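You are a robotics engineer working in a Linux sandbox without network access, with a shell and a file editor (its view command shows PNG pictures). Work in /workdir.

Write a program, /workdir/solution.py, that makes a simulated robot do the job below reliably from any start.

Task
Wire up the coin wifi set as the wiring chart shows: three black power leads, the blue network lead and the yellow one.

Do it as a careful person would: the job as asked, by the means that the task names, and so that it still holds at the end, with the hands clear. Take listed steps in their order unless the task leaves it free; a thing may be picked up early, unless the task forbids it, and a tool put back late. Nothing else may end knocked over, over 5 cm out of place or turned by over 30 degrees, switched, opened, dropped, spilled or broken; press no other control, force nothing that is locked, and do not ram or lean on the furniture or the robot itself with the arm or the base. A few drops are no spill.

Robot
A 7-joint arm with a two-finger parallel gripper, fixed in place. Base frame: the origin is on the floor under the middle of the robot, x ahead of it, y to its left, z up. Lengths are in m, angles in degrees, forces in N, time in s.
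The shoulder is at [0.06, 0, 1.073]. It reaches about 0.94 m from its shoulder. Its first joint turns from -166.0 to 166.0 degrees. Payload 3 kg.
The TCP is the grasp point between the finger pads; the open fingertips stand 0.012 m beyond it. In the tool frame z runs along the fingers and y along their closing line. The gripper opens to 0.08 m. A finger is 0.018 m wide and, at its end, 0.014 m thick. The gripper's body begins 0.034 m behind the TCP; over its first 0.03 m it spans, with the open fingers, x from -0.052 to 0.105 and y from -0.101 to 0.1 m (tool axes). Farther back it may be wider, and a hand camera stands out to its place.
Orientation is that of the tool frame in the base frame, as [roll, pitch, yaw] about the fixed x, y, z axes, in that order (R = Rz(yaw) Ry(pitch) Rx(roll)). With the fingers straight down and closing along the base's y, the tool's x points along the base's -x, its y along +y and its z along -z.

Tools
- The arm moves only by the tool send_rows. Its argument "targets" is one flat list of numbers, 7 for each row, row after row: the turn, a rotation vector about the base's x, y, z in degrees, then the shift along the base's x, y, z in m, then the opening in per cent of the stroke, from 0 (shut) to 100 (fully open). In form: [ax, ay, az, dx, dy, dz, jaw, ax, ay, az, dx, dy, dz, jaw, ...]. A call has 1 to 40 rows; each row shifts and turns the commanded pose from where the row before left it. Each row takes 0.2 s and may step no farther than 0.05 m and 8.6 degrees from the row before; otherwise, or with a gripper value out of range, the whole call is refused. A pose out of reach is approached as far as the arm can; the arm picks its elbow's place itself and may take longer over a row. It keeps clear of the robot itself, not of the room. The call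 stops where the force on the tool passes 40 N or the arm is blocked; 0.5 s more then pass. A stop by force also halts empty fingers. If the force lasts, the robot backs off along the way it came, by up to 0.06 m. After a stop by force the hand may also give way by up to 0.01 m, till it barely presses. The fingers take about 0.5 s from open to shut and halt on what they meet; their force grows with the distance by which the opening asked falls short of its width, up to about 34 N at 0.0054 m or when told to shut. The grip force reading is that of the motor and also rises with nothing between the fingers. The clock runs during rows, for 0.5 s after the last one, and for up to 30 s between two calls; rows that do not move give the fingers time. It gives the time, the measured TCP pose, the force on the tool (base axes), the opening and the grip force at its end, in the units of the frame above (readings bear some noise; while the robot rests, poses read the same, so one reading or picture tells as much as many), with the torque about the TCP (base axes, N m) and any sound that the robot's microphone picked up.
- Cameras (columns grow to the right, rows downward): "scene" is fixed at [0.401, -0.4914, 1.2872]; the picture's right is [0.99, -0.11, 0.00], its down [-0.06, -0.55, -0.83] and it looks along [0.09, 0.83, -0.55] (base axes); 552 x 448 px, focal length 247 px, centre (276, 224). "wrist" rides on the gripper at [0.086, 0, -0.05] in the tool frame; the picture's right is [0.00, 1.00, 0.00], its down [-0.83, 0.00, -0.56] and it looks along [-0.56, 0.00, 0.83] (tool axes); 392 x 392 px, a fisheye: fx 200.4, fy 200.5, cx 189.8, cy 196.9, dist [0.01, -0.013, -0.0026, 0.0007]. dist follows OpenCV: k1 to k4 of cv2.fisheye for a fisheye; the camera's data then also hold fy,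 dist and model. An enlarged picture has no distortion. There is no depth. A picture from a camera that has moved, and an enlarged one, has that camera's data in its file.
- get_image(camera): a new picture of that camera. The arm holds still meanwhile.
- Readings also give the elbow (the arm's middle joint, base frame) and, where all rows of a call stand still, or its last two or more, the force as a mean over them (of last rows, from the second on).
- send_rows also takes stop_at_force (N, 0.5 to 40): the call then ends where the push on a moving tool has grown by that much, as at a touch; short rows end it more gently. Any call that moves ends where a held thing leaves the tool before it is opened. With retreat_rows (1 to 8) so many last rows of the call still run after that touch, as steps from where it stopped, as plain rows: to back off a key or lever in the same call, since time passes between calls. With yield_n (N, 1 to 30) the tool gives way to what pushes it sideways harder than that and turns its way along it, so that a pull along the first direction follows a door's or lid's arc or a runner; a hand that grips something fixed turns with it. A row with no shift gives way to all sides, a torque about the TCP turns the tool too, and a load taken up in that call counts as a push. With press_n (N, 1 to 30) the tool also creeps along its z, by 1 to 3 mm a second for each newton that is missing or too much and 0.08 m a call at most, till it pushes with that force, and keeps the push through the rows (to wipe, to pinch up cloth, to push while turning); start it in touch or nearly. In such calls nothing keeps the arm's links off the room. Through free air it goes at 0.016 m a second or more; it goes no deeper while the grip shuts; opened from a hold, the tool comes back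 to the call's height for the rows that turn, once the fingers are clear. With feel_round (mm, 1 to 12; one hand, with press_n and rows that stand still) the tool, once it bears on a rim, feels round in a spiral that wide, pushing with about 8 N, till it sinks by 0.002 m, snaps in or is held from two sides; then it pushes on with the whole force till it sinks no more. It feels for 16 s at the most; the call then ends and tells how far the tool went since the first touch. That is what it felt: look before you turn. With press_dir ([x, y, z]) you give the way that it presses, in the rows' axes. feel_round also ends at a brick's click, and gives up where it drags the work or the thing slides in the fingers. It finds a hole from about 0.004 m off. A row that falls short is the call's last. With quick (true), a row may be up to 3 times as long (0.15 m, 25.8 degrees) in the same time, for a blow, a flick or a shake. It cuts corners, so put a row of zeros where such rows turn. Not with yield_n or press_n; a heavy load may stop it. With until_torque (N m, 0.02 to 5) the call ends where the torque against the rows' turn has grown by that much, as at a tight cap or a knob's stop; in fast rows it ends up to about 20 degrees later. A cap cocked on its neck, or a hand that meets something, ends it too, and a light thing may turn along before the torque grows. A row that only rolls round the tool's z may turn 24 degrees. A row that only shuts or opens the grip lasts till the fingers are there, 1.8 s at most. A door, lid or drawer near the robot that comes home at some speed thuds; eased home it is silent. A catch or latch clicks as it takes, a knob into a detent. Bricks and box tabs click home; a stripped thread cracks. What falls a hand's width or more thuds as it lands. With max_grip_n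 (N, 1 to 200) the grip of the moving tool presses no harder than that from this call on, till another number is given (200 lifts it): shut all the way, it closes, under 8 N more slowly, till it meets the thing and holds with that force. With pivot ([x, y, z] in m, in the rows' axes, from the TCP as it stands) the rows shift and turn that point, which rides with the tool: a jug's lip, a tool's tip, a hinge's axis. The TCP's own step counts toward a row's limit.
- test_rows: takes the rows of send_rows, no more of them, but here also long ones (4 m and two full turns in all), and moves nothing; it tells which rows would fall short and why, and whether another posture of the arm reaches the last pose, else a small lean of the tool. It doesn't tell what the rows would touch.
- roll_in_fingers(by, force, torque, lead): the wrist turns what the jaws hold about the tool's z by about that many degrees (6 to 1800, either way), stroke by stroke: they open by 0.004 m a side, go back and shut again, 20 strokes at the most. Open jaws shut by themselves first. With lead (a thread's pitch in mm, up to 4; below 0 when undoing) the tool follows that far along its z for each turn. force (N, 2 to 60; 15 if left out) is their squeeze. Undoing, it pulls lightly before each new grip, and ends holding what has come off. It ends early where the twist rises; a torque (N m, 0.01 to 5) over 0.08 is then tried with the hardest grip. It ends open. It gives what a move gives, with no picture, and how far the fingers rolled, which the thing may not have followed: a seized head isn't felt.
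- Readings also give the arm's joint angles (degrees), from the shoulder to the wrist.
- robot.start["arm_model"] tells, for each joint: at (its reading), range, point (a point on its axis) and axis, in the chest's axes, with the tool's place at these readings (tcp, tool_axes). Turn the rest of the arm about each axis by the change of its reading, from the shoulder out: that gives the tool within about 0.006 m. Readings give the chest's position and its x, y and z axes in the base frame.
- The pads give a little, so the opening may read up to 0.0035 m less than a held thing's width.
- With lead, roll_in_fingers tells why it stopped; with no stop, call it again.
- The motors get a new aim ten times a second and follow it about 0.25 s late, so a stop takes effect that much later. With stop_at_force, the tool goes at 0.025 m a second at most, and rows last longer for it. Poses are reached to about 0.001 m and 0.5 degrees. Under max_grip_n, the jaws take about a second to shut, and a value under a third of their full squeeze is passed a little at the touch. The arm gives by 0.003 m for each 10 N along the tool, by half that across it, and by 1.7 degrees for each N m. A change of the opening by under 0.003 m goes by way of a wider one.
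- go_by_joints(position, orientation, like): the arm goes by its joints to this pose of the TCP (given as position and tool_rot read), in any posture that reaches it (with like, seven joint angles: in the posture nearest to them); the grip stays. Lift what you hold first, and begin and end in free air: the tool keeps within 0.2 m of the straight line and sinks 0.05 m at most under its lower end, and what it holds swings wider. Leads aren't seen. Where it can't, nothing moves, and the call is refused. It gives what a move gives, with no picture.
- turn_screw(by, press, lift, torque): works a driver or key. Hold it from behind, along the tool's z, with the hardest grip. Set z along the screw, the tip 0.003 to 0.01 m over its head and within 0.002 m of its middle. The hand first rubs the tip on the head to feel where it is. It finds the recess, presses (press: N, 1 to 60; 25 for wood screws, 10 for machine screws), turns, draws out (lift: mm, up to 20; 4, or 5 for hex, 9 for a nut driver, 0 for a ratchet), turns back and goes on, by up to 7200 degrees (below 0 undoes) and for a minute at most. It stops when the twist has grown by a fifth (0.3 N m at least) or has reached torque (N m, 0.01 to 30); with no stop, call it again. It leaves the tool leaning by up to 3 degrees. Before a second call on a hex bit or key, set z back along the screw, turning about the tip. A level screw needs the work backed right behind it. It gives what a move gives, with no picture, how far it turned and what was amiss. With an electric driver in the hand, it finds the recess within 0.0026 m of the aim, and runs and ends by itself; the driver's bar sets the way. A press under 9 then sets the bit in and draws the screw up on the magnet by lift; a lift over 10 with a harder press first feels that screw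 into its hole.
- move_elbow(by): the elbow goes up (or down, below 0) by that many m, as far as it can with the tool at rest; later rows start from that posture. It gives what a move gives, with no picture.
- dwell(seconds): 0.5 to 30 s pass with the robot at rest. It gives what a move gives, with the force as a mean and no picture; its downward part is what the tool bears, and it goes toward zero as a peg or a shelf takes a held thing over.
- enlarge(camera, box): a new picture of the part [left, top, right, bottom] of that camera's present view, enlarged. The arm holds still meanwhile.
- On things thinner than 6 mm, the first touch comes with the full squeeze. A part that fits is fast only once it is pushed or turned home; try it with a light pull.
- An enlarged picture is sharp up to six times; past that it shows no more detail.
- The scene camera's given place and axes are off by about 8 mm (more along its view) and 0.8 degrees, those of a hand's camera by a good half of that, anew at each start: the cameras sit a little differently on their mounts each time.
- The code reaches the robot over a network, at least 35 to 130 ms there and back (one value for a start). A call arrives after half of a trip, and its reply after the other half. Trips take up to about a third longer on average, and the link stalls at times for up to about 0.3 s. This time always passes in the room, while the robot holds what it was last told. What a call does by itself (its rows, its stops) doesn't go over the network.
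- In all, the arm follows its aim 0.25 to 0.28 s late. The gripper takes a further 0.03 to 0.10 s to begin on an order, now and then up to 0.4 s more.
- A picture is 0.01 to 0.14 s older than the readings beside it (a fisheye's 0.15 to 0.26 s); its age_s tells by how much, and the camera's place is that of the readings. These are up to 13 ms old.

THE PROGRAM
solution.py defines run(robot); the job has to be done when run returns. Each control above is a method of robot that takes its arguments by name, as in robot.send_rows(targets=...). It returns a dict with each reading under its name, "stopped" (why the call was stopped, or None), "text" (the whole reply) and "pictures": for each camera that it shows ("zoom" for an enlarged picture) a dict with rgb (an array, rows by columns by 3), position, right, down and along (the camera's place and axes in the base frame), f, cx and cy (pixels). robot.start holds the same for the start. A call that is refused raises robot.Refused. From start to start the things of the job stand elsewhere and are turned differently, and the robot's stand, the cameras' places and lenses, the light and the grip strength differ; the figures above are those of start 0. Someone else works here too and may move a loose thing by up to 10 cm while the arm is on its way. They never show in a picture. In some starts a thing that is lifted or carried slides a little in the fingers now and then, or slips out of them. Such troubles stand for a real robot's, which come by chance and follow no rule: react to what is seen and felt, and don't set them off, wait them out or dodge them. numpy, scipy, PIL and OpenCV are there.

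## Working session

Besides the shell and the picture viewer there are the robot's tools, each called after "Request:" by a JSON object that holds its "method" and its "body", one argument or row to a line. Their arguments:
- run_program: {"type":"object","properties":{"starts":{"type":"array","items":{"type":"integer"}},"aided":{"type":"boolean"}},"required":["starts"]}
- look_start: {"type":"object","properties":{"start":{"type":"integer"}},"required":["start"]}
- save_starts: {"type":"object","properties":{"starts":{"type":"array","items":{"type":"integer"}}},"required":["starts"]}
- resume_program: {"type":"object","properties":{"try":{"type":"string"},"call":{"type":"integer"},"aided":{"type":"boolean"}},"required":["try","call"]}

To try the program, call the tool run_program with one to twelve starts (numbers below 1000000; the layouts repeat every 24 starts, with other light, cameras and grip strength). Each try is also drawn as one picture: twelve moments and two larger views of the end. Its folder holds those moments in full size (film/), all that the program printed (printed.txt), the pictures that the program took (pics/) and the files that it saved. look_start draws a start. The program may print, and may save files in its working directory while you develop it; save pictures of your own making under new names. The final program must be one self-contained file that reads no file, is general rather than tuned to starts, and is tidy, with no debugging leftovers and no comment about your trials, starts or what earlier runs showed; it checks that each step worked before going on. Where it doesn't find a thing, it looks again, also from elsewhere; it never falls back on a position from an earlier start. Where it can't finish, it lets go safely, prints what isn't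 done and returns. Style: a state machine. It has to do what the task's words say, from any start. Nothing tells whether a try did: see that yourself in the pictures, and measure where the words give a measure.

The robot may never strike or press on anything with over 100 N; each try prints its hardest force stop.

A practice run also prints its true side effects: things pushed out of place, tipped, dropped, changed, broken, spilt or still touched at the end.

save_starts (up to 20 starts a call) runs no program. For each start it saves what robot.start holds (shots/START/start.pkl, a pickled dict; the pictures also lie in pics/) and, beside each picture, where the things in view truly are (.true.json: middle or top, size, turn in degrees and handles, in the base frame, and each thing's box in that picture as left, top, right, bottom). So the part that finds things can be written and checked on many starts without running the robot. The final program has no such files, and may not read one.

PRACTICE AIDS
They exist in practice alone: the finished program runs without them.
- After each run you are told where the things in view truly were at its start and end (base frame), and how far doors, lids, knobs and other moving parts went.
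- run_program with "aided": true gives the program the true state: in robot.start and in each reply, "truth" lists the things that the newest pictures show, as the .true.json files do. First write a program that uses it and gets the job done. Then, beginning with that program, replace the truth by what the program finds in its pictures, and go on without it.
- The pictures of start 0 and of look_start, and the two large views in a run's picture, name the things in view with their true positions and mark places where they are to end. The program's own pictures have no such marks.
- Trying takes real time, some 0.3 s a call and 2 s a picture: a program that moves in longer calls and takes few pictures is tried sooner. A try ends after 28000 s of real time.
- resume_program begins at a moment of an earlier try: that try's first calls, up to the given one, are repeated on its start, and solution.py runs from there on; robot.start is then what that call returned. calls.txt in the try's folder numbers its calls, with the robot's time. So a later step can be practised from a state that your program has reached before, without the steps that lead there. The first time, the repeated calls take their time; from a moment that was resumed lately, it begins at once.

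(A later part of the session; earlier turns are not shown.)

```bash
cd /workdir; cat dev/p_x13.py; cat dev/p_run.py
```

```text
def truth_of(job, colour, p, tag, zoom=True):
    arm = job.arm; w = arm.look(); f = arm.frame
    T = [t for t in arm.robot.truth if 'plug' in t['name'] and colour in t['name']]
    if zoom: arm.zoom(w, np.array(p) + block(-.04, .04, .04, 0))
    if not T: log('TRUTH', tag, 'none'); return None
    t = min(T, key=lambda t: np.linalg.norm(f.local(t['centre']) - p))
    log('TRUTH', tag, 'pic', arm.robot.pics, mm(f.local(t['centre'])), 'tilt', t['tilt'], 'ext', round(1000 * (t['foot_top_z'][1] - t['foot_top_z'][0])))
    return f.local(t['centre'])
def fetch(job, colour, near):
    arm = job.arm; job.scan(); job.sort_out()
    for plug in sorted((p for p in job.loose if p.colour == colour), key=lambda p: np.linalg.norm(p.p - near))[:1 if near[2] < .05 else 2]:
        g = job.plan_grasp(plug)
        if not g: continue
        job.step = Step(0, None, plug, job.mate(plug), g)
        if job.approach() != job.take: continue
        if job.come_down(job.step.grasp) and job.shut_on_plug():
            log('FETCHED', colour, arm.gap)
            arm.move(np.r_[arm.p[:2], 0.035], step=0.006)
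            return plug
        job.let_go(0.024)

def curl(job, plug, variant):
    arm, step, L = job.arm, job.step, CABLE_LENGTH[plug.colour]
    anchor = step.mate.rear()[:2] - [0.01, 0]
    laid = job.plan_landing(step, plug, anchor, 0.72 * L)
    yaw, u = laid.yaw, heading(laid.yaw)
    height, pitch = dict(a=(0.7, -55), b=(0.95, -10), c=(0.95, -50), d=(0.35, -60))[variant]
    top = np.r_[anchor, height * L] + (0.12 if height > 0.9 else 0.3) * L * u
    top[0] = min(top[0], -0.13)
    if height > 0.9: top[2] = 0.025 + np.sqrt((L - 0.03) ** 2 - np.sum((top[:2] - anchor) ** 2))
    ok = job.travel(np.r_[top[:2], 0.14], (yaw, 0, 0), step=0.02)
    a = np.array([arm.angles[0], pitch, 0])
    ok = ok and arm.move(top - 0.05 * UP, a, step=0.02) and arm.move(top, a, step=0.005, stop_at_force=2.5)
    if height > 0.9:
        z = arm.p[2]; arm.press(UP, 2, 40); log('TAUT', mm(top), mm([z, arm.p[2]]), arm.force)
    arm.rest(1.0); log('TOP', ok, mm(arm.p), arm.angles, arm.reply['joint angles'])
    arm.zoom(arm.look(), arm.p + box_edges(-.05, .05, -.03, .03, 0.006, .04) @ arm.R.T)
    a = np.array([a[0], -45, 15])
    arm.move(np.r_[laid.p[:2], 0.05], a, step=0.015)
    arm.move(np.r_[laid.p[:2], 0.031], a, step=0.002, stop_at_force=2)
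    truth_of(job, plug.colour, laid.p, 'down')
    job.let_go(0.03)
    return truth_of(job, plug.colour, laid.p, 'left')
def resume(job):
    arm = job.arm; state = job.find_devices
    while state != job.choose: state = state()
    variant = 'abcd'[int(arm.reply['clock'] * 10 + abs(arm.reply['contact_force'][0]) * 10) % 4]
    log('SURVEYED', variant)
    out = arm.robot.r.test_rows(targets=[0, 8, 0, 0, 0, 0, 50] * 20); log('TEST', out)
    for colour in ('yellow', 'blue'):
        for w in job.tries: job.tries[w] = 0 if w in CHART[colour] else TRIES
        state = job.scan
        while state and state != job.finish and not any(p.colour == colour for p in job.plugged.values()): state = state()
        near = np.array([-0.3, 0.1, 0.1])
        for k in range(5):
            plug = fetch(job, colour, near)
            if not plug or job.step.mate not in job.plugged.values(): break
            curl(job, plug, variant)
    job.scan(); job.sort_out()
    return job.finish


import pickle, time, traceback
import ctypes
_c = ctypes.CDLL('libc.so.6'); _c.mallopt(-3, 32 << 20); _c.mallopt(-1, 1 << 30); cv2.setNumThreads(1)
LOG = open('log.txt', 'w')
np.set_printoptions(precision=1, suppress=True, linewidth=170)
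def log(*a): print(*a, file=LOG, flush=True)
def mm(p): return np.round(np.asarray(p) * 1000, 1)
def pl(p): return p and f"{p.colour[:3]}({p.p[0]*1000:.0f},{p.p[1]*1000:.0f},{p.yaw:.0f}|{p.score:.2f})"
LAID = []; _pl = plan_landing
def plan_landing(*a): LAID.append(_pl(*a)); return LAID[-1]
class Spy:
    def __init__(self, robot):
        self.r, self.n, self.pics, self.start, self.Refused, self.truth, self.job = robot, 0, 0, robot.start, robot.Refused, robot.start.get('truth'), None
    def __getattr__(self, name):
        def call(**k):
            before = self.job and np.array(self.job.arm.reply['position']); out = getattr(self.r, name)(**k); self.n += 1
            if name in ('get_image', 'enlarge'):
                self.pics += 1
                if name == 'get_image': self.truth = out.get('truth')
            elif self.job and name == 'send_rows' and not out.get('stopped') and 'press_n' not in k and np.linalg.norm(before + np.reshape(k['targets'], (-1, 7))[:, 3:6].sum(0) - out['position']) > .008:
                log('      ', self.n, 'short', mm(self.job.arm.frame.local(out['position'])), out['tool_rot'], out['joint angles'], out['text'][:200].replace('\n', ' '))
            elif self.job and (out.get('stopped') or out.get('heard') or len(k) > 1):
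                f = self.job.arm.frame
                log('      ', self.n, name[:4], {a: b for a, b in k.items() if a not in ('targets', 'press_dir')}, mm(f.local(out['position'])), 'F', np.array(out['contact_force']) @ f.R, out['finger_gap'], str(out.get('stopped') or '')[:90], out.get('heard', ''))
            return out
        return call
_shed = Job.shed
def shed(job): _shed(job); log('      SHED', mm(job.arm.p), job.arm.angles)
Job.shed = shed
def run(robot):
    spy = Spy(robot); job = spy.job = Job(spy); arm = job.arm; state = job.find_devices; rec = []; t0 = time.time()
    if 'resume' in globals(): state = resume(job) or state
    while state:
        name = state.__name__
        try: state = state()
        except Exception: log(traceback.format_exc()); print('CRASH', name); break
        f = arm.frame; T = [t for t in spy.truth or [] if 'plug' in t['name']]
        note = ''
        if name == 'survey': note = f'{f.o.tolist()} {f.yaw} {arm.mount.tolist()}'
        if name == 'sort_out':
            note = ' '.join(map(pl, job.loose)) + f' | in {list(job.plugged)} margin {np.sort(job.pairing.cost)[1]:.1f}'
            if T:
                def near(p): return min(range(len(T)), key=lambda i: np.linalg.norm(f.local(T[i]['centre']) - p.p))
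                bad = [pl(p) for p in job.loose if np.linalg.norm(f.local(T[near(p)]['centre']) - p.p) > .008]
                if bad: note += f' FALSE {bad}'
                if len(T) == 10 and any(p.colour == 'black' for p in job.loose):
                    if any(a and b and near(a) ^ 1 != near(b) for a, b in job.pairing.pairs()): note += ' MISPAIRED'
                side = [mm(f.local(t['centre'])[:2]).tolist() for t in T if 'net' in t['name'] and t['tilt'] > 86 and t['foot_top_z'][1] - t['foot_top_z'][0] > .0145 and t['centre'][2] < .75]
                if side: note += f' SIDE {side}'
                odd = [(mm(f.local(t['centre'])).tolist(), t['tilt']) for t in T if not -.002 < f.local(t['centre'])[2] < .009 and f.local(t['centre'])[0] < -.016]
                if odd: note += f' RAISED {odd}'
            if len(job.loose) + len(job.plugged) < 10: note += ' MISSING'
            rec.append(dict(pics=spy.pics, call=spy.n, truth=spy.truth, o=f.o, yaw=f.yaw, mount=arm.mount, plugged={s: p.colour for s, p in job.plugged.items()}))
            pickle.dump(rec, open('rec.pkl', 'wb'))
        if name in ('make_way', 'approach'):
            g = job.step.grasp; note = f'{pl(job.step.plug)} -> {job.step.socket} cost {g.cost:.1f} {"BACK" * g.backwards} {f'PITCH {g.angles[1]:.0f} ' * int(g.angles[1] > 0)}roll {g.angles[2]:.0f} z {g.p[2]*1000:.1f}'
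        if name == 'pinch': g = job.step.grasp; note = f'{pl(job.step.plug)} s {np.linalg.norm(job.step.line - g.p[:2], axis=1).argmin() * 3 - 48} at {mm(g.p[:2])} gap {arm.gap}'
        if name == 'brush': note = f'{pl(job.step.plug)} way {mm(job.step.stroke[0])} {job.step.stroke[1]}'
        if name in ('tip_over', 'stretch'): note = f'at {mm(arm.p)} {arm.angles}'
        if name == 'hoist': note = f'landing {pl(job.step.landing)}'
        if name in ('shift', 'lay_down'): note = f'to {pl(LAID[-1]) if LAID else None} at {mm(arm.p[:2])}'
        if name == 'scan' and job.doubtful: note = str(job.doubtful)
        if name == 'take': note = f'gap {arm.gap} held {None if job.held is None else mm(job.held)}'
        if name == 'carry' and state == job.insert and T:
            w = arm.look(); arm.zoom(w, arm.p + box_edges(-.032, .032, -.01, .01, 0.006, .012) @ arm.R.T)
            T = [t for t in spy.truth if 'plug' in t['name']]
            t = min(T, key=lambda t: np.linalg.norm(f.local(t['centre']) - arm.p)); note = f"true held {mm(f.local(t['centre']) - arm.p)} tilt {t['tilt']} pic {spy.pics} j {arm.reply['joint angles']}"
        if name == 'sort_out' and len(rec) > 8 and len(rec[-9]['plugged']) >= len(job.plugged): print('STUCK'); state = None
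        if (name, state and state.__name__) not in (('choose', 'make_way'), ('scan', 'sort_out'), ('choose', 'pinch'), ('choose', 'brush')): log(spy.n, f"{arm.reply['clock']:.0f}s/{time.time()-t0:.0f}", name, '>', state and state.__name__, note)
    print('plugged', len(job.plugged), 'tries', list(job.tries.values()))
```

```bash
cd /workdir; cat src/a_base.py src/b_coarse.py src/c_arm.py
```

```text
"""Wire up the coin wifi set: three power leads and two network leads, ten plugs in all."""
import itertools

import cv2
import numpy as np
from scipy import ndimage
from scipy.optimize import least_squares, minimize
from scipy.spatial import cKDTree
from scipy.spatial.transform import Rotation as Rot

UP = np.array([0.0, 0.0, 1.0])
TABLE_Z = 0.74


# ---------------------------------------------------------------- geometry

def unit(v):
    v = np.asarray(v, float)
    return v / (np.linalg.norm(v, axis=-1, keepdims=True) + 1e-12)


def wrap(deg):
    return (deg + 180.0) % 360.0 - 180.0


def ramp(x, zero, one):
    return np.clip((x - zero) / (one - zero), 0, 1)


def heading(deg):
    return np.array([np.cos(np.radians(deg)), np.sin(np.radians(deg)), 0.0])


def bearing(v):
    return float(np.degrees(np.arctan2(v[1], v[0])))


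def turn(axis, deg):
    return Rot.from_rotvec(unit(axis) * deg, degrees=True).as_matrix()


def hand_axes(yaw, pitch=0.0, roll=0.0):
    """Fingers down, camera behind and looking along yaw; pitch leans the hand back, roll to the right."""
    return turn(UP, yaw) @ turn([1, 0, 0], roll) @ turn([0, 1, 0], -pitch) @ np.diag([-1.0, 1.0, -1.0])


class Frame:
    """An upright frame on the table: x into the devices' faces, y to the left, z up."""

    def __init__(self, origin, yaw):
        self.o, self.yaw, self.R = np.array(origin, float), float(yaw), turn(UP, yaw)

    def world(self, p):
        return np.asarray(p, float) @ self.R.T + self.o

    def local(self, p):
        return (np.asarray(p, float) - self.o) @ self.R


class View:
    """A picture with its camera model."""

    def __init__(self, pic, mount=None):
        self.pic, self.rgb = pic, np.ascontiguousarray(pic["rgb"], dtype=np.uint8)
        self.f, self.cx, self.cy = pic["f"], pic["cx"], pic["cy"]
        self.fy = pic.get("fy", self.f)
        self.k = pic["dist"] if pic.get("model") == "fisheye" else None
        u, _, vt = np.linalg.svd(np.array([pic["right"], pic["down"], pic["along"]], float).T)
        self.given = np.array(pic["position"], float), u @ vt
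        self.remount(np.zeros(6) if mount is None else mount)

    def remount(self, mount):
        """Correct the camera's place by a shift and a turn in its own axes."""
        p, R = self.given
        self.p, self.R = p + R @ mount[:3], R @ Rot.from_rotvec(mount[3:6]).as_matrix()
        return self

    def _bend(self, t):
        return 1 + self.k[0] * t ** 2 + self.k[1] * t ** 4 + self.k[2] * t ** 6 + self.k[3] * t ** 8

    def pixel(self, points):
        q = (np.asarray(points, float) - self.p) @ self.R
        if self.k is None:
            s = 1 / np.maximum(q[..., 2], 1e-4)
        else:
            r = np.hypot(q[..., 0], q[..., 1]) + 1e-12
            t = np.minimum(np.arctan2(r, q[..., 2]), 1.7)
            s = t * self._bend(t) / r
        return np.stack([self.f * s * q[..., 0] + self.cx, self.fy * s * q[..., 1] + self.cy], -1)

    def ray(self, uv):
        uv = np.asarray(uv, float)
        x, y = (uv[..., 0] - self.cx) / self.f, (uv[..., 1] - self.cy) / self.fy
        z = np.ones_like(x)
        if self.k is not None:
            t = r = np.hypot(x, y) + 1e-12
            for _ in range(6):
                t = r / self._bend(t)
            x, y, z = np.sin(t) * x / r, np.sin(t) * y / r, np.cos(t)
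        return unit(np.stack([x, y, z], -1) @ self.R.T)

    def on_plane(self, uv, point, normal=UP):
        r = self.ray(uv)
        return self.p + r * (((np.asarray(point) - self.p) @ normal) / (r @ normal))[..., None]

    def sample(self, points, image=None):
        """Picture values at a 2-D grid of points."""
        uv = (self.pixel(points) - 0.5).clip(-50, 3000).astype(np.float32)
        return cv2.remap(self.rgb if image is None else image, uv[..., 0], uv[..., 1], cv2.INTER_LINEAR)

    def hull(self, points, mask, value=1):
        """Paint the outline of a convex body into mask."""
        uv = (self.pixel(points).clip(-2000, 2000) * 8 - 4).astype(np.int32)
        cv2.fillConvexPoly(mask, cv2.convexHull(uv), value, shift=3)
        return mask


def box_edges(x0, x1, y0, y1, z0, z1, n=4):
    c = np.array([[x, y, z] for x in (x0, x1) for y in (y0, y1) for z in (z0, z1)])
    return np.vstack([np.linspace(c[i], c[j], n) for i in range(8) for j in range(i) if i ^ j in (1, 2, 4)])


# ---------------------------------------------------------------- finding the row of devices

def blue_mask(rgb):
    a = rgb.astype(float)
    return (a[..., 2] > 1.5 * a[..., 0] + 8) & (a[..., 2] > 1.18 * a[..., 1])


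def clear_pixels(view):
    """Pixels that show the room, not the lens's rim or the open hand."""
    v, u = np.mgrid[:view.rgb.shape[0], :view.rgb.shape[1]]
    if view.k is None:
        return np.ones(u.shape, bool)
    side = abs(u - view.cx)
    return (np.hypot(u - view.cx, v - view.cy) < 205) & (v < 335) & ~((v > 245) & (side > 62) & (v > 130 + side))


def find_row(views):
    """Rough frame of the row from the outlines of the blue coin timer and the black hub, with its misfit."""
    timer = [box_edges(0, 0.16, -0.092, 0.092, 0, 0.055), box_edges(0.06, 0.16, -0.092, 0.092, 0.055, 0.26)]
    hub, apron = box_edges(0, 0.08, 0.16, 0.29, 0, 0.055), box_edges(-0.2, -0.01, -0.15, 0.3, 0, 0)
    seen = []
    for view in views:
        m = cv2.morphologyEx(blue_mask(view.rgb).astype(np.uint8), cv2.MORPH_CLOSE, np.ones((5, 5)))
        n, label, stats, middle = cv2.connectedComponentsWithStats(cv2.morphologyEx(m, cv2.MORPH_OPEN, np.ones((5, 5))))
        if n < 2 or stats[1:, 4].max() < 300:
            continue
        k = 1 + stats[1:, 4].argmax()
        a, clear = view.rgb.astype(float), clear_pixels(view)
        grey = a.mean(2)
        level = np.percentile(grey[clear], 85)
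        wood = (a[..., 1] > 1.12 * a[..., 2]) & (grey > 0.6 * level)
        blue = ndimage.binary_fill_holes(label == k)
        seen.append((view, clear, blue & clear, (grey < 0.45 * level) & ~blue, wood, middle[k]))
    if not seen:
        return None, 9.0

    def misfit(q):
        frame, total = Frame([q[0], q[1], TABLE_Z], q[2]), 0.0
        for view, clear, blue, dark, wood, _ in seen:
            def outline(*bodies):
                m = np.zeros(clear.shape, np.uint8)
                for body in bodies:
                    view.hull(frame.world(body), m)
                return m.view(bool) & clear
            t = outline(*timer)
            total += 1 - np.count_nonzero(t & blue) / max(1, np.count_nonzero(t | blue))
            for body, expected in ((hub, dark), (apron, wood)):
                m = outline(body) & ~t
                total += 0.4 * (np.count_nonzero(m & ~expected) + 50) / (np.count_nonzero(m) + 100)
        return total / len(seen)

    c = seen[0][0].on_plane(seen[0][5], [0, 0, TABLE_Z + 0.11])
    steps = (-0.08, -0.04, 0.0, 0.04, 0.08)
    guesses = [np.r_[(c - 0.09 * heading(a))[:2] + [dx, dy], a]
               for a in bearing(c) + np.arange(-75, 76, 15) for dx in steps for dy in steps]
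    spread = np.vstack([np.zeros(3), np.diag([0.02, 0.02, 10.0])])
    best = min((minimize(misfit, g, method="Nelder-Mead", options=dict(initial_simplex=g + spread, maxfev=120))
                for g in sorted(guesses, key=misfit)[:4]), key=lambda r: r.fun)
    return Frame([best.x[0], best.x[1], TABLE_Z], best.x[2]), best.fun


# ---------------------------------------------------------------- the arm

CAMERA = np.array([0.086, 0.0, -0.05])      # in the tool frame
SHOULDER = np.array([0.06, 0.0, 1.073])
WRIST = 0.207, 0.088                        # from the TCP back along the fingers, and from there towards the shoulder
SPAN = 0.706                                # from the shoulder to the wrist, with the elbow still a little bent
STROKE = 0.08


class Arm:
    """Moves the hand to poses given as a place and (yaw, pitch, roll) in its frame, and takes pictures."""

    def __init__(self, robot):
        self.robot, self.mount, self.opening, self.heard = robot, np.zeros(6), STROKE, ""
        self.frame, self.angles = Frame(np.zeros(3), 0), np.zeros(3)
        self.note(robot.start)

    def note(self, reply):
        self.reply, self.gap, self.stopped = reply, reply["finger_gap"], reply.get("stopped")
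        self.heard += str(reply.get("heard", ""))
        self.work_in(self.frame)

    def work_in(self, frame):
        self.frame, self.p = frame, frame.local(self.reply["position"])
        self.R = frame.R.T @ Rot.from_euler("xyz", self.reply["tool_rot"], degrees=True).as_matrix()
        self.force = np.array(self.reply.get("mean force", self.reply["contact_force"])) @ frame.R
        yaw, roll, pitch = Rot.from_matrix(self.R @ np.diag([-1.0, 1.0, -1.0])).as_euler("ZXY", degrees=True)
        self.angles = np.array([self.angles[0] + wrap(yaw - self.angles[0]), -pitch, roll])

    def wrist_middle(self, p):
        """The yaw in the middle of those that the hand can take at p."""
        return bearing(self.frame.world([p[0], p[1], 0]) - SHOULDER) + 33 - self.frame.yaw

    def wrist_yaw(self, p, yaw):
        """The turn count of yaw that lies within the wrist's range at p."""
        return self.wrist_middle(p) + wrap(yaw - self.wrist_middle(p))

    def strain(self, p, yaw):
        """From 0 to 1: how near yaw is to the end of the wrist's range at p."""
        return ramp(abs(wrap(yaw - self.wrist_middle(p))), 150, 180)

    def reaches(self, p, angles, more=0.0):
        along = hand_axes(*angles)[:, 2]
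        out = p - WRIST[0] * along - self.frame.local(SHOULDER)
        return np.linalg.norm(out - WRIST[1] * unit(out - (out @ along) * along)) < SPAN + more

    def relax(self):
        """Bring the elbow back up, in free air, if a far turn of the hand has swung it aside."""
        if abs(self.reply["joint angles"][2]) > 20:
            way = bearing(self.frame.world(self.p) - SHOULDER)
            like = [way, 0, 0, 100, 0, 100, wrap(way - self.angles[0] - self.frame.yaw)]
            try:
                self.note(self.robot.go_by_joints(position=self.reply["position"], orientation=self.reply["tool_rot"], like=like))
            except self.robot.Refused:
                pass

    def rows(self, stops, step=0.035, spin=7.5):
        """Rows that lead through the stops, each a place and its angles, without ever stretching the arm out."""
        p, angles, out = self.p, self.angles, []
        for q, b in stops:
            q, b = np.array(q, float), angles if b is None else np.array(b, float)
            while not self.reaches(q, b, 0.009):
                q += 0.002 * unit(self.frame.local(SHOULDER) - q)
            n = int(np.ceil(max(np.linalg.norm(q - p) / step, np.linalg.norm(b - angles) / spin, 1)))
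            axes = [hand_axes(*a) for a in np.linspace(angles, b, n + 1)]
            out += [np.r_[Rot.from_matrix(R1 @ R0.T).as_rotvec(degrees=True), (q - p) / n]
                    for R0, R1 in zip(axes, axes[1:])]
            p, angles = q, b
        return out

    def send(self, rows, widen=0.0, **options):
        """Run rows, with the fingers opening so much wider on the way; False if they were stopped or fell short."""
        rows, self.opening = (np.reshape(rows, (-1, 2, 3)) @ self.frame.R.T).reshape(-1, 6), self.opening + widen
        rows = np.c_[rows, np.linspace(self.opening - widen, self.opening, len(rows)) * 100 / STROKE]
        for k in range(0, len(rows), 20):
            aim = self.p + rows[k:k + 20, 3:6].sum(0) @ self.frame.R
            self.note(self.robot.send_rows(targets=rows[k:k + 20].ravel().tolist(), **options))
            if self.stopped or np.linalg.norm(aim - self.p) > 0.015:
                return False
        return True

    def move(self, p, angles=None, step=0.035, spin=7.5, **options):
        return self.send(self.rows([(p, angles)], step, spin), **options)

    def settle(self, p, angles, tolerance=0.0005):
        """Take out what is left of the error after a move."""
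        for _ in range(4):
            if np.linalg.norm(p - self.p) < tolerance and abs(angles - self.angles).max() < 0.6:
                break
            if not self.move(p, angles, step=0.004):
                return False
        return True

    def press(self, way, force, rows, **options):
        """Creep along way until the hand pushes with that force."""
        return self.send(np.zeros((rows, 6)), press_n=force, press_dir=(self.frame.R @ way).tolist(), **options)

    def grip(self, opening, force=200):
        self.opening = opening
        self.send(np.zeros((2, 6)), max_grip_n=force)

    def rest(self, seconds=0.5):
        self.note(self.robot.dwell(seconds=seconds))

    def look(self):
        self.rest()
        return View(self.robot.get_image(camera="wrist")["pictures"]["wrist"], self.mount)

    def zoom(self, wide, points):
        """An enlarged picture of the smallest square of the wide view that holds the points."""
        def window(rays):
            q = unit(rays).reshape(-1, 3) @ wide.R
            q = q[:, :2] / np.maximum(q[:, 2:], 0.2)
            return np.r_[(q.min(0) + q.max(0)) / 2, np.ptp(q, axis=0).max()]

        points, corners = self.frame.world(points), np.array([[-1, -1], [1, -1], [-1, 1], [1, 1]])
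        wanted, middle = window(points - wide.p), wide.pixel(points).reshape(-1, 2).mean(0)
        q = least_squares(lambda q: window(wide.ray(q[:2] + q[2] * corners)) - wanted, np.r_[middle, 15]).x
        size = np.array(wide.rgb.shape[1::-1])
        box = np.round(q[:2].clip(10, size - 10) + max(q[2], 10) * corners[[0, 3]]).clip(0, size)
        return View(self.robot.enlarge(camera="wrist", box=box.astype(int).ravel().tolist())["pictures"]["zoom"], self.mount)
```

```bash
cd /workdir; cat src/g_plan.py src/f_cables.py
```

```text
# ---------------------------------------------------------------- room for the hand

# What stands on the table, as x0, x1, y0, y1 and height in the row frame.
FIXTURES = np.array([
    [0.0, 0.10, 0.355, 0.485, 0.0555], [0.065, 0.10, 0.355, 0.485, 0.18],        # modem and its rods
    [0.0, 0.09, 0.145, 0.305, 0.0555],                                           # hub
    [0.0, 0.17, -0.095, 0.095, 0.0555], [0.06, 0.17, -0.095, 0.095, 0.28],       # timer and its tower
    [0.0, 0.10, -0.265, -0.145, 0.0555], [0.04, 0.09, -0.235, -0.175, 0.28],     # aerial and its mast
    [0.11, 0.50, -0.50, 0.80, 0.30],                                             # chart
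])


def box_skin(x0, x1, y0, y1, z0, z1, step=0.012):
    ticks = [np.linspace(a, b, 2 + int((b - a) / step)) for a, b in ((x0, x1), (y0, y1), (z0, z1))]
    points = np.stack(np.meshgrid(*ticks), -1).reshape(-1, 3)
    return points[((points == points.min(0)) | (points == points.max(0))).any(1)]


HAND = np.vstack([box_skin(-0.022, 0.022, -0.101, 0.101, -0.05, -0.034),
                  box_skin(-0.033, 0.033, -0.101, 0.101, -0.10, -0.05, 0.02),
                  box_skin(-0.052, -0.03, -0.04, 0.04, -0.11, -0.052, 0.02),
                  box_skin(0.03, 0.108, -0.03, 0.03, -0.11, -0.041, 0.02),
                  box_skin(-0.05, 0.05, -0.05, 0.05, -0.30, -0.10, 0.03)])
TIP_Z = 0.0122      # the fingertips in the tool frame


def fingertips(inner, outer):
    """Points on the ends of both fingers, from inner to outer away from the hand's middle."""
    x, y = np.meshgrid(np.linspace(-0.009, 0.009, 10), np.linspace(inner, outer, 2 + int((outer - inner) / 0.0015)))
    return np.vstack([np.c_[x.ravel(), side * y.ravel(), np.full(x.size, TIP_Z)] for side in (-1, 1)])


class Room:
    """How low the hand may go over the devices and the plugs in them."""

    def __init__(self, plugged):
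        plugs = [[-0.040, 0, plug.p[1] - 0.007, plug.p[1] + 0.007, SOCKET_Z + 0.007] for plug in plugged]
        self.plugged = list(plugged)
        self.boxes = np.vstack([FIXTURES, *plugs]) + [-0.003, 0.003, -0.003, 0.003, 0.001]

    def lowest(self, xy, angles, opening):
        """The least height of the TCP at xy."""
        y = opening / 2 + np.array([[0, 0.007, 0.014], [0, 0.012, 0.024]])
        fingers = [[x, side * b, z] for x in (-0.0095, 0, 0.0095) for side in (-1, 1)
                   for z, row in zip((TIP_Z, -0.012), y) for b in row]
        points = np.vstack([HAND, fingers]) @ hand_axes(*angles).T + [xy[0], xy[1], 0]
        floor = -points[:len(HAND), 2].min() + 0.015
        x, y, z = points[points[:, 0] > -0.045].T[..., None]
        x0, x1, y0, y1, top = self.boxes.T
        return np.max((top - z) * ((x > x0) & (x < x1) & (y > y0) & (y < y1)), initial=floor)

    def free(self, stops, opening):
        """Whether the straight ways between the stops keep clear."""
        for (p, a), (q, b) in zip(stops, stops[1:]):
            n = int(max(np.linalg.norm((q - p)[:2]) / 0.008, abs(b - a).max() / 4))
            for t in np.linspace(0, 1, n + 2)[1:-1] if n else ():
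                at = p + t * (q - p)
                if at[2] < self.lowest(at, a + t * (b - a), opening) + 0.006:
                    return False
        return True

    def route(self, start, goal, opening, height, arch):
        """Stops from start to goal: straight if that is clear, else by way of the open table."""
        (p, a), (q, b) = ((np.array(place, float), np.array(angles, float)) for place, angles in (start, goal))
        for x, z in itertools.product((1.0, -0.09, -0.14), (height, 0.11, 0.2)):
            over_p, over_q = (np.r_[s[:2], max(s[2], z)] for s in (p, q))
            out_p, out_q = (np.r_[min(s[0], x), s[1:]] for s in (over_p, over_q))
            rise = min(0.35 * np.linalg.norm(out_q - out_p), arch) * UP
            bow = [(out_p + t * (out_q - out_p) + rise, a + t * (b - a)) for t in (0.25, 0.75) if arch]
            stops = [(p, a), (over_p, a), (out_p, a), *bow, (out_q, b), (over_q, b), (q, b)]
            if self.free(stops, opening):
                break
        return [s for before, s in zip(stops, stops[1:]) if not all(map(np.allclose, before, s))] or [(q, b)]


# ---------------------------------------------------------------- choosing a grasp

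DEEPEST = {"power": 0.0118, "net": 0.0140}      # how far past the TCP a plug's middle may lie and still hold
WEDGE_COST = {"power": 8.0, "net": 1.5}         # for a cable between a finger and the plug
REMEDY_COST = 4.2                               # a grasp more doubtful than this is worse than clearing the way first
PINCH_COST = {"power": REMEDY_COST, "net": 9.5}     # a network plug that dangles may land on its side
GRIP_BACK = 0.002                               # the TCP goes this far behind the plug's middle


def relief(sheet, target, plugs):
    """Heights of what lies on the table round the target."""
    def paint(layer, xy, value):
        k = np.round((xy - sheet.lo) / sheet.res).astype(np.int32)
        cv2.fillConvexPoly(layer, cv2.convexHull(k[:, ::-1].copy()), value)

    known, tall, disc = np.zeros(sheet.shape, np.uint8), np.zeros(sheet.shape, np.float32), sheet.disc
    for plug in plugs:
        for part in plug.parts():
            paint(known, sheet.flat(part), 1)
            if plug is not target and plug.p[2] < 0.015:
                paint(tall, part[:, :2], float(part[:, 2].max()))
    rest = (sheet.thing > 0.6) & (cv2.dilate(known, disc(0.003)) == 0)
    cables = cv2.morphologyEx(rest.view(np.uint8), cv2.MORPH_OPEN, disc(0.002))
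    blots = ndimage.label(cables & (cv2.dilate(sheet.ink["blue"], disc(0.001)) < 0.4))[0]
    cables &= np.isin(blots, np.r_[0, blots[sheet.by_blue < 0.5]])
    heaps = cv2.morphologyEx(cables, cv2.MORPH_OPEN, disc(0.011))
    return cv2.dilate(np.maximum(tall, 0.0042 * cables + 0.007 * heaps).astype(np.float32), disc(0.002))


def highest(sheet, heights, xy, points):
    """The least height of the TCP at xy that keeps these points of the fingers off the things below."""
    return float((sheet.at(heights, (xy[:2] + points[:, :2])[None])[0].clip(0.0012) + 0.0002 - points[:, 2]).max())


def occupied(sheet, heights, xy, points):
    return sheet.at(heights, (xy[:2] + points[:, :2])[None]).max() > 0.003


def lies_across(sheet, heights, plug, start, end):
    """Whether a cable comes up from both sides to this stretch of the plug's axis."""
    u, v = np.meshgrid(np.arange(start, end, 0.001), HALF_WIDTH[plug.kind] + np.array([0.002, 0.0035]))
    sides = (plug.p[:2] + np.dstack([u, side * v]) @ turn(UP, plug.yaw)[:2, :2].T for side in (-1, 1))
    return all(sheet.at(heights, side).max() > 0.003 for side in sides)


class Grasp:
    """A pose at which the fingers shut; the cost tells how doubtful that is, and top how high up they would still hold."""

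    def __init__(self, cost, p, angles, opening, backwards=False, top=0.0):
        self.cost, self.p, self.angles, self.opening = cost, p, np.array(angles, float), opening
        self.backwards, self.top = backwards, max(top, p[2] + 0.0018)


def plan_grasp(sheet, heights, room, arm, plug, pitch):
    """The safest grasp of a plug with the hand leaning back so far, or None."""
    half, best = HALF_WIDTH[plug.kind], None
    rolls = (0, 4, -4, 8, -8, 12, -12) + ((17, -17) if plug.kind == "net" else ())
    covered = lies_across(sheet, heights, plug, -0.012, 0.024)
    for flip, roll, play, shift in itertools.product((0,) if pitch else (0, 180), rolls, (0.004, 0.0025), (0, 0.003, -0.004)):
        cost = 8 * covered + flip / 45 + abs(roll) / 6 + 0.7 * (play < 0.003) + 60 * abs(shift)
        cost += arm.strain(plug.p, plug.yaw + flip)
        if best and cost >= best.cost:
            continue
        angles, opening = (plug.yaw + flip, pitch, roll), 2 * (half + play)
        R = hand_axes(*angles)
        p = plug.p + (shift - GRIP_BACK) * heading(plug.yaw) - 0.010 * R[:, 2]
        tips, top = fingertips(opening / 2, opening / 2 + 0.0135) @ R.T, plug.p[2] - DEEPEST[plug.kind] * R[2, 2]
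        z = highest(sheet, heights, p, tips)
        if z <= top:
            z = max(z, room.lowest(p, angles, opening))
        if z <= top and arm.reaches(np.r_[p[:2], z], angles):
            cost += 400 * (z - 0.0135) + 1.0 * occupied(sheet, heights, p, tips)
            cost += WEDGE_COST[plug.kind] * occupied(sheet, heights, p, fingertips(half + 0.002, opening / 2) @ R.T)
            if not best or cost < best.cost:
                best = Grasp(cost, np.r_[p[:2], z], angles, opening, flip > 0, top - 0.0005)
    return best


def pinch_at(sheet, heights, room, arm, colour, xy, yaw):
    """A grasp of the cable at xy, where it runs along yaw towards its plug; None if the fingers have no room."""
    along = xy + np.linspace(-0.009, 0.009, 7)[:, None] * heading(yaw)[:2]
    if sheet.at(sheet.ink[colour], along[None]).min() < 0.5 or xy[0] < TABLE_EDGE + 0.012:
        return None
    if any(np.linalg.norm(xy - plug.rear()[:2] + [0.02, 0]) < 0.03 for plug in room.plugged):
        return None
    if occupied(sheet, heights, xy, fingertips(0.006, 0.022) @ hand_axes(yaw).T):
        return None
    flips = [flip for flip in (0, 180) if room.lowest(xy, (yaw + flip, 0, 0), 0.014) < TIP_Z]
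    if not flips or not arm.reaches(np.r_[xy, TIP_Z], (yaw, 0, 0)):
        return None
    flip = min(flips, key=lambda flip: abs(wrap(yaw + flip - arm.wrist_middle(xy))))
    return Grasp(PINCH_COST[KIND[colour]], np.r_[xy, TIP_Z + 0.0006], (yaw + flip, 0, 0), 0.014, backwards=flip > 0)


def plan_brush(sheet, heights, room, arm, plug):
    """Where the fingers come down astride a plug to wipe cables off it, the way that they go and how much they open."""
    way = 0.07 * heading(plug.yaw) * lies_across(sheet, heights, plug, -0.012, 0.024)
    p = np.r_[(plug.p - 0.4 * way)[:2], TIP_Z + 0.001]
    for widen, flip in itertools.product((0.045, 0.025), (0, 180)):
        angles = (plug.yaw + flip, 0, 0)
        if all(room.lowest(p + t * way, angles, 0.022 + t * widen) < p[2] and arm.reaches(p + t * way, angles) for t in (0, 0.5, 1)):
            return Grasp(REMEDY_COST, p, angles, 0.022, top=0.03), way, widen
    return None


def fit_cable(sheet, colour, xy, yaw):
    """The nearest place and yaw at which a cable runs through about xy."""
    along = np.linspace(-0.012, 0.012, 13)[:, None, None] * [1, 0] + np.linspace(-0.002, 0.002, 5)[:, None] * [0, 1]
    guesses = [(xy + side * heading(yaw + 90)[:2], yaw + swing)
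               for side in np.arange(-0.01, 0.0101, 0.0005) for swing in range(-21, 22, 3)]
    fit = np.array([sheet.at(sheet.ink[colour], p + along @ turn(UP, a)[:2, :2].T).mean() for p, a in guesses])
    best = np.average([np.r_[p, a] for p, a in guesses], axis=0, weights=np.maximum(fit - fit.max() + 0.03, 0))
    return best[:2], best[2]


# ---------------------------------------------------------------- where leads come to lie

class Leg:
    """Half of a lead, which lies folded in the middle, as it will run from a socket; the pull is how far the fold moves."""

    def __init__(self, ends, socket):
        self.fold, self.stub = fold(ends), stub(socket)
        self.pull = max(np.linalg.norm(self.fold - self.stub) - CABLE_LENGTH[ends[0].colour] / 2 + 0.045, 0)
        self.line = np.vstack([np.linspace(self.stub + [0.06, 0], self.stub, 8),
                               np.linspace(self.stub, self.fold + self.pull * unit(self.stub - self.fold), 30)])

    def covers(self, plug, cable=0.0):
        """From 0 to 1: how surely the leg comes to lie on a plug, or on that much of its cable."""
        return ramp(cKDTree(self.line).query(plug.axis(cable, 0)[:, :2])[0].min(), 0.045, 0.015)

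    def swing(self, plug):
        return abs(wrap(bearing(plug.p[:2] - self.fold) - bearing(self.stub - self.fold)))


def stub(socket):
    """Where the cable from a socket comes down to the table."""
    return np.array([-0.08, SOCKETS[socket][1]])


def fold(ends):
    """About where a lead doubles back, going by its loose plugs."""
    return np.mean([(plug.rear() - (CABLE_LENGTH[plug.colour] / 2 - 0.017) * heading(plug.yaw))[:2] for plug in ends], axis=0)


def plan_landing(sheet, heights, plug, pivot, radius, margin, tethers, others, shunned):
    """The plug as it would lie on a free place nearby, its cable swung about the pivot and kept off the other plugs.

    The margin is kept from the table's edge, and each tether is a point and how far from it the plug may lie.
    The score is the lower, the more awkward the place.
    """
    x, y = np.meshgrid(np.arange(-0.27, -0.105, 0.01), np.arange(-0.31, 0.58, 0.01))
    spots = np.c_[x.ravel(), y.ravel()]

    def distance(p):
        return np.linalg.norm(spots - p[:2], axis=1)

    body = spots + np.linspace(-0.025, 0.025, 5)[:, None, None] * unit(spots - pivot)
    space = cv2.distanceTransform(((heights < 0.001) & (sheet.seen > 0)).view(np.uint8), cv2.DIST_L2, 3) * sheet.res
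    cost = 100 * np.maximum(0.035 - sheet.at(space, body).min(0), 0)
    cost += 50 * np.maximum(np.maximum(spots[:, 0] + 0.13, TABLE_EDGE + margin - spots[:, 0]), 0)
    cost += 3 * distance(plug.p) + 100 * np.maximum(0.04 - distance(plug.p), 0) + 12 * abs(distance(pivot) - radius)
    cost += 3 * (1 - unit(spots - pivot) @ unit(plug.p[:2] - pivot)) * (1 if plug.kind == "net" else 0.4)
    for point, length in tethers:
        cost += 100 * np.maximum(distance(point) - length, 0)
    for other in others:
        cost += 1.5 * ramp(np.linalg.norm(np.linspace(pivot, spots, 20) - other.p[:2], axis=2).min(0), 0.035, 0.015)
    if len(shunned):
        cost += 2 * ramp(cKDTree(shunned).query(spots)[0], 0.06, 0.02)
    spot = spots[cost.argmin()]
    return Plug(plug.colour, np.r_[spot, PLUG_Z], bearing(spot - pivot), -cost.min())


# ---------------------------------------------------------------- following cables

CABLE_LENGTH = {"black": 0.555, "blue": 0.535, "yellow": 0.358}      # from boot to boot
PLUG_LENGTH = 0.048
STRIDE = 0.003


def cable_costs(sheet, colour, plugs):
    """What it costs to follow a cable across each spot: nothing on it, a little where it may be hidden."""
    own = cv2.GaussianBlur(sheet.ink[colour], (0, 0), 0.001 / sheet.res)
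    cover = np.max([ink for name, ink in sheet.ink.items() if name != colour], axis=0)
    bodies = np.zeros(sheet.shape, np.float32)
    for plug in plugs:
        for part in plug.parts()[:2]:
            k = (sheet.flat(part) - sheet.lo) / sheet.res
            cv2.fillConvexPoly(bodies, cv2.convexHull(np.round(k[:, ::-1]).astype(np.int32)), 1)
    cover = cv2.dilate(np.maximum(cover, bodies), np.ones((3, 3)))
    return np.minimum(3 * ramp(own * (1 - bodies), 0.8, 0.0) ** 2, 3 - 2.4 * cover)


def follow(sheet, costs, colour, plug, others):
    """Follow the cable from a plug along all its likely ways.

    Gives the best (cost, path) to each of the other plugs, the (cost, path) of ways that leave the picture,
    and the path as far as the cable shows clearly.
    """
    turns = np.radians([-28, -16, -8, -3, 0, 3, 8, 16, 28])
    bend = 1.5 * abs(turns) + 7 * turns ** 2
    mouths = np.array([sheet.flat(other.rear()) for other in others]).reshape(-1, 2)
    inward = np.radians([other.yaw for other in others])
    xy = sheet.flat(plug.rear()) + np.array([[0, 0], [1, 0], [-1, 0], [0, 1], [0, -1]]) * 0.0015
    way, cost = np.full(5, np.radians(plug.yaw + 180)), np.zeros(5)
    trail, joins, exits, clearest = [], {}, {}, (np.inf,)

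    def path(step, k):
        points = []
        for places, parents in trail[step::-1]:
            points.append(places[k])
            k = parents[k]
        return np.array(points[::-1])

    for step in range(int(1.2 * CABLE_LENGTH[colour] / STRIDE)):
        parent = np.repeat(np.arange(len(way)), len(turns))
        way, cost = (way[:, None] + turns).ravel(), (cost[:, None] + bend).ravel()
        xy = xy[parent] + STRIDE * np.c_[np.cos(way), np.sin(way)]
        k = tuple(np.clip(np.round((xy - sheet.lo) / sheet.res).astype(int), 0, np.array(sheet.shape) - 1).T)
        cost = cost + costs[k]
        order = np.argsort(cost)
        order = order[cost[order] < cost.min() + 14]
        cells = np.floor(np.c_[xy / 0.0012, way % (2 * np.pi) / 0.14])[order] @ [1e7, 1e3, 1]
        keep = order[np.sort(np.unique(cells, return_index=True)[1])][:900]
        gone = (sheet.seen[k] == 0)[keep] | (xy[keep] < sheet.lo).any(1) | (xy[keep] > sheet.place(sheet.shape)).any(1)
        xy, way, cost = xy[keep], way[keep], cost[keep]
        trail.append((xy, parent[keep]))
        if step * STRIDE < CABLE_LENGTH[colour]:
            clearest = min(clearest, (cost[0] - 0.4 * step, step, 0))
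        for i in np.flatnonzero(gone)[:20]:
            spot = tuple(np.round(xy[i] / 0.01))
            if cost[i] < exits.get(spot, (np.inf,))[0]:
                exits[spot] = cost[i], step, i
        miss = np.linalg.norm(xy[:, None] - mouths, axis=2)
        total = cost[:, None] + (miss / 0.003) ** 2 + 14 * (1 - np.cos(way[:, None] - inward))
        total += min((((step + 1) * STRIDE - CABLE_LENGTH[colour]) / 0.014) ** 2, 12)
        for j, i in enumerate(total.argmin(0)):
            if miss[i, j] < 0.006 and total[i, j] < joins.get(j, (np.inf,))[0]:
                joins[j] = total[i, j], step, i
        cost = np.where(gone, np.inf, cost)
        if cost.min() > 90:
            break
    return ({j: (c, path(step, i)) for j, (c, step, i) in joins.items()},
            [(c, path(step, i)) for c, step, i in sorted(exits.values())[:6]], path(*clearest[1:]))


def course(sheet, plug, mate, plugs):
    """Points along a lead from a plug's tip on. Where that plug wasn't found, the lead is followed from its mate."""
    start = plug or mate
    joins, _, path = follow(sheet, cable_costs(sheet, start.colour, plugs), start.colour, start, [mate] if plug and mate else [])
    if joins and joins[0][0] < 45:
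        path = joins[0][1]
    elif plug and len(path) > 7:
        ways = unit(path[3:] - path[:-3])
        path = path[:3 + np.r_[(ways[3:] * ways[:-3]).sum(1) < 0.78, True].argmax()]
    if plug:
        way, unseen = heading(plug.yaw)[:2], 0.0
    else:
        path = path[::-1]
        way, unseen = unit(path[0] - path[:6][-1]), CABLE_LENGTH[mate.colour] - len(path) * STRIDE
    return np.vstack([path[0] + np.arange(PLUG_LENGTH + unseen, 0, -STRIDE)[:, None] * way, path])


def link_costs(sheet, ends, plugs):
    """For each two black plugs, how unlikely it looks that one cable joins them."""
    costs, links = cable_costs(sheet, "black", plugs), np.full((6, 6), 32.0)
    traced = [follow(sheet, costs, "black", end, ends) for end in ends]
    for i, j in itertools.combinations(range(len(ends)), 2):
        ways = [50.0] + [traced[a][0][b][0] for a, b in ((i, j), (j, i)) if b in traced[a][0]]
        for (cost_a, a), (cost_b, b) in itertools.product(traced[i][1], traced[j][1]):
            apart = np.linalg.norm(a[-1] - b[-1])
            if apart > 0.003 and (len(a) + len(b)) * STRIDE + apart < CABLE_LENGTH["black"] + 0.02:
                ways.append(cost_a + cost_b + 14 + 20 * apart)
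        links[i, j] = links[j, i] = min(ways)
    return links


class Pairing:
    """Which of the six black plugs share a lead, judged from the cables and from how the plugs have moved."""

    ORDERS = np.array(list(itertools.permutations(range(6))))
    WAYS = np.array([m for m in ORDERS if (m[m] == range(6)).all() and (m != range(6)).all()])

    def __init__(self):
        self.ends, self.handled, self.cost = None, [], np.zeros(len(self.WAYS))

    def moved(self, plug, now):
        """The hand has taken this plug and left it as now (None: nobody knows where)."""
        for i, end in enumerate(self.ends or ()):
            if plug and end is plug:
                self.ends[i] = now
                self.handled.append(i)

    def update(self, sheet, plugs):
        """Match the plugs with those of the last look; where that leaves a doubt, follow the cables."""
        found = [plug for plug in plugs if plug.colour == "black"]
        ends = (found + [None] * 6)[:6]

        def apart(old, new):
            return np.array([[a.offset(b) if a and b else np.nan for b in new] for a in old])

        if self.ends is None:
            beside = np.nan_to_num(np.clip((apart(ends, ends) - 0.05) / 0.015, 0, 5), nan=3)
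            cost = beside[range(6), self.WAYS].sum(1) / 2
        else:
            lost, fixed = np.moveaxis([[(bool(a) != bool(b), a in plugs and a is not b) for b in ends] for a in self.ends], 2, 0)
            surprise = np.log1p((np.nan_to_num(apart(self.ends, ends)) + 0.15 * lost) / 0.003) + 10 * fixed
            cost = np.full(len(self.WAYS), np.inf)
            same = (self.WAYS[:, self.ORDERS][:, None] == self.ORDERS[:, self.WAYS].swapaxes(0, 1)).all(3)
            for k, way in enumerate(self.WAYS):
                move = surprise * np.where(np.isin(way, self.handled), 2.4, 3.8)[:, None]     # a handled plug drags its mate
                total = self.cost[k] + move[range(6), self.ORDERS].sum(1)
                cost = np.minimum(cost, np.where(same[:, k], total, np.inf).min(1))
        if np.sort(cost)[1] < cost.min() + 12:
            seen = link_costs(sheet, found, plugs)[range(6), self.WAYS].sum(1) / 2
            cost = cost + 0.5 * np.maximum(seen - seen.min() - 3, 0)
        self.ends, self.handled, self.cost = ends, [], np.minimum(cost - cost.min(), 25)

    def pairs(self):
        return [(self.ends[i], self.ends[j]) for i, j in enumerate(self.WAYS[self.cost.argmin()]) if i < j]
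```

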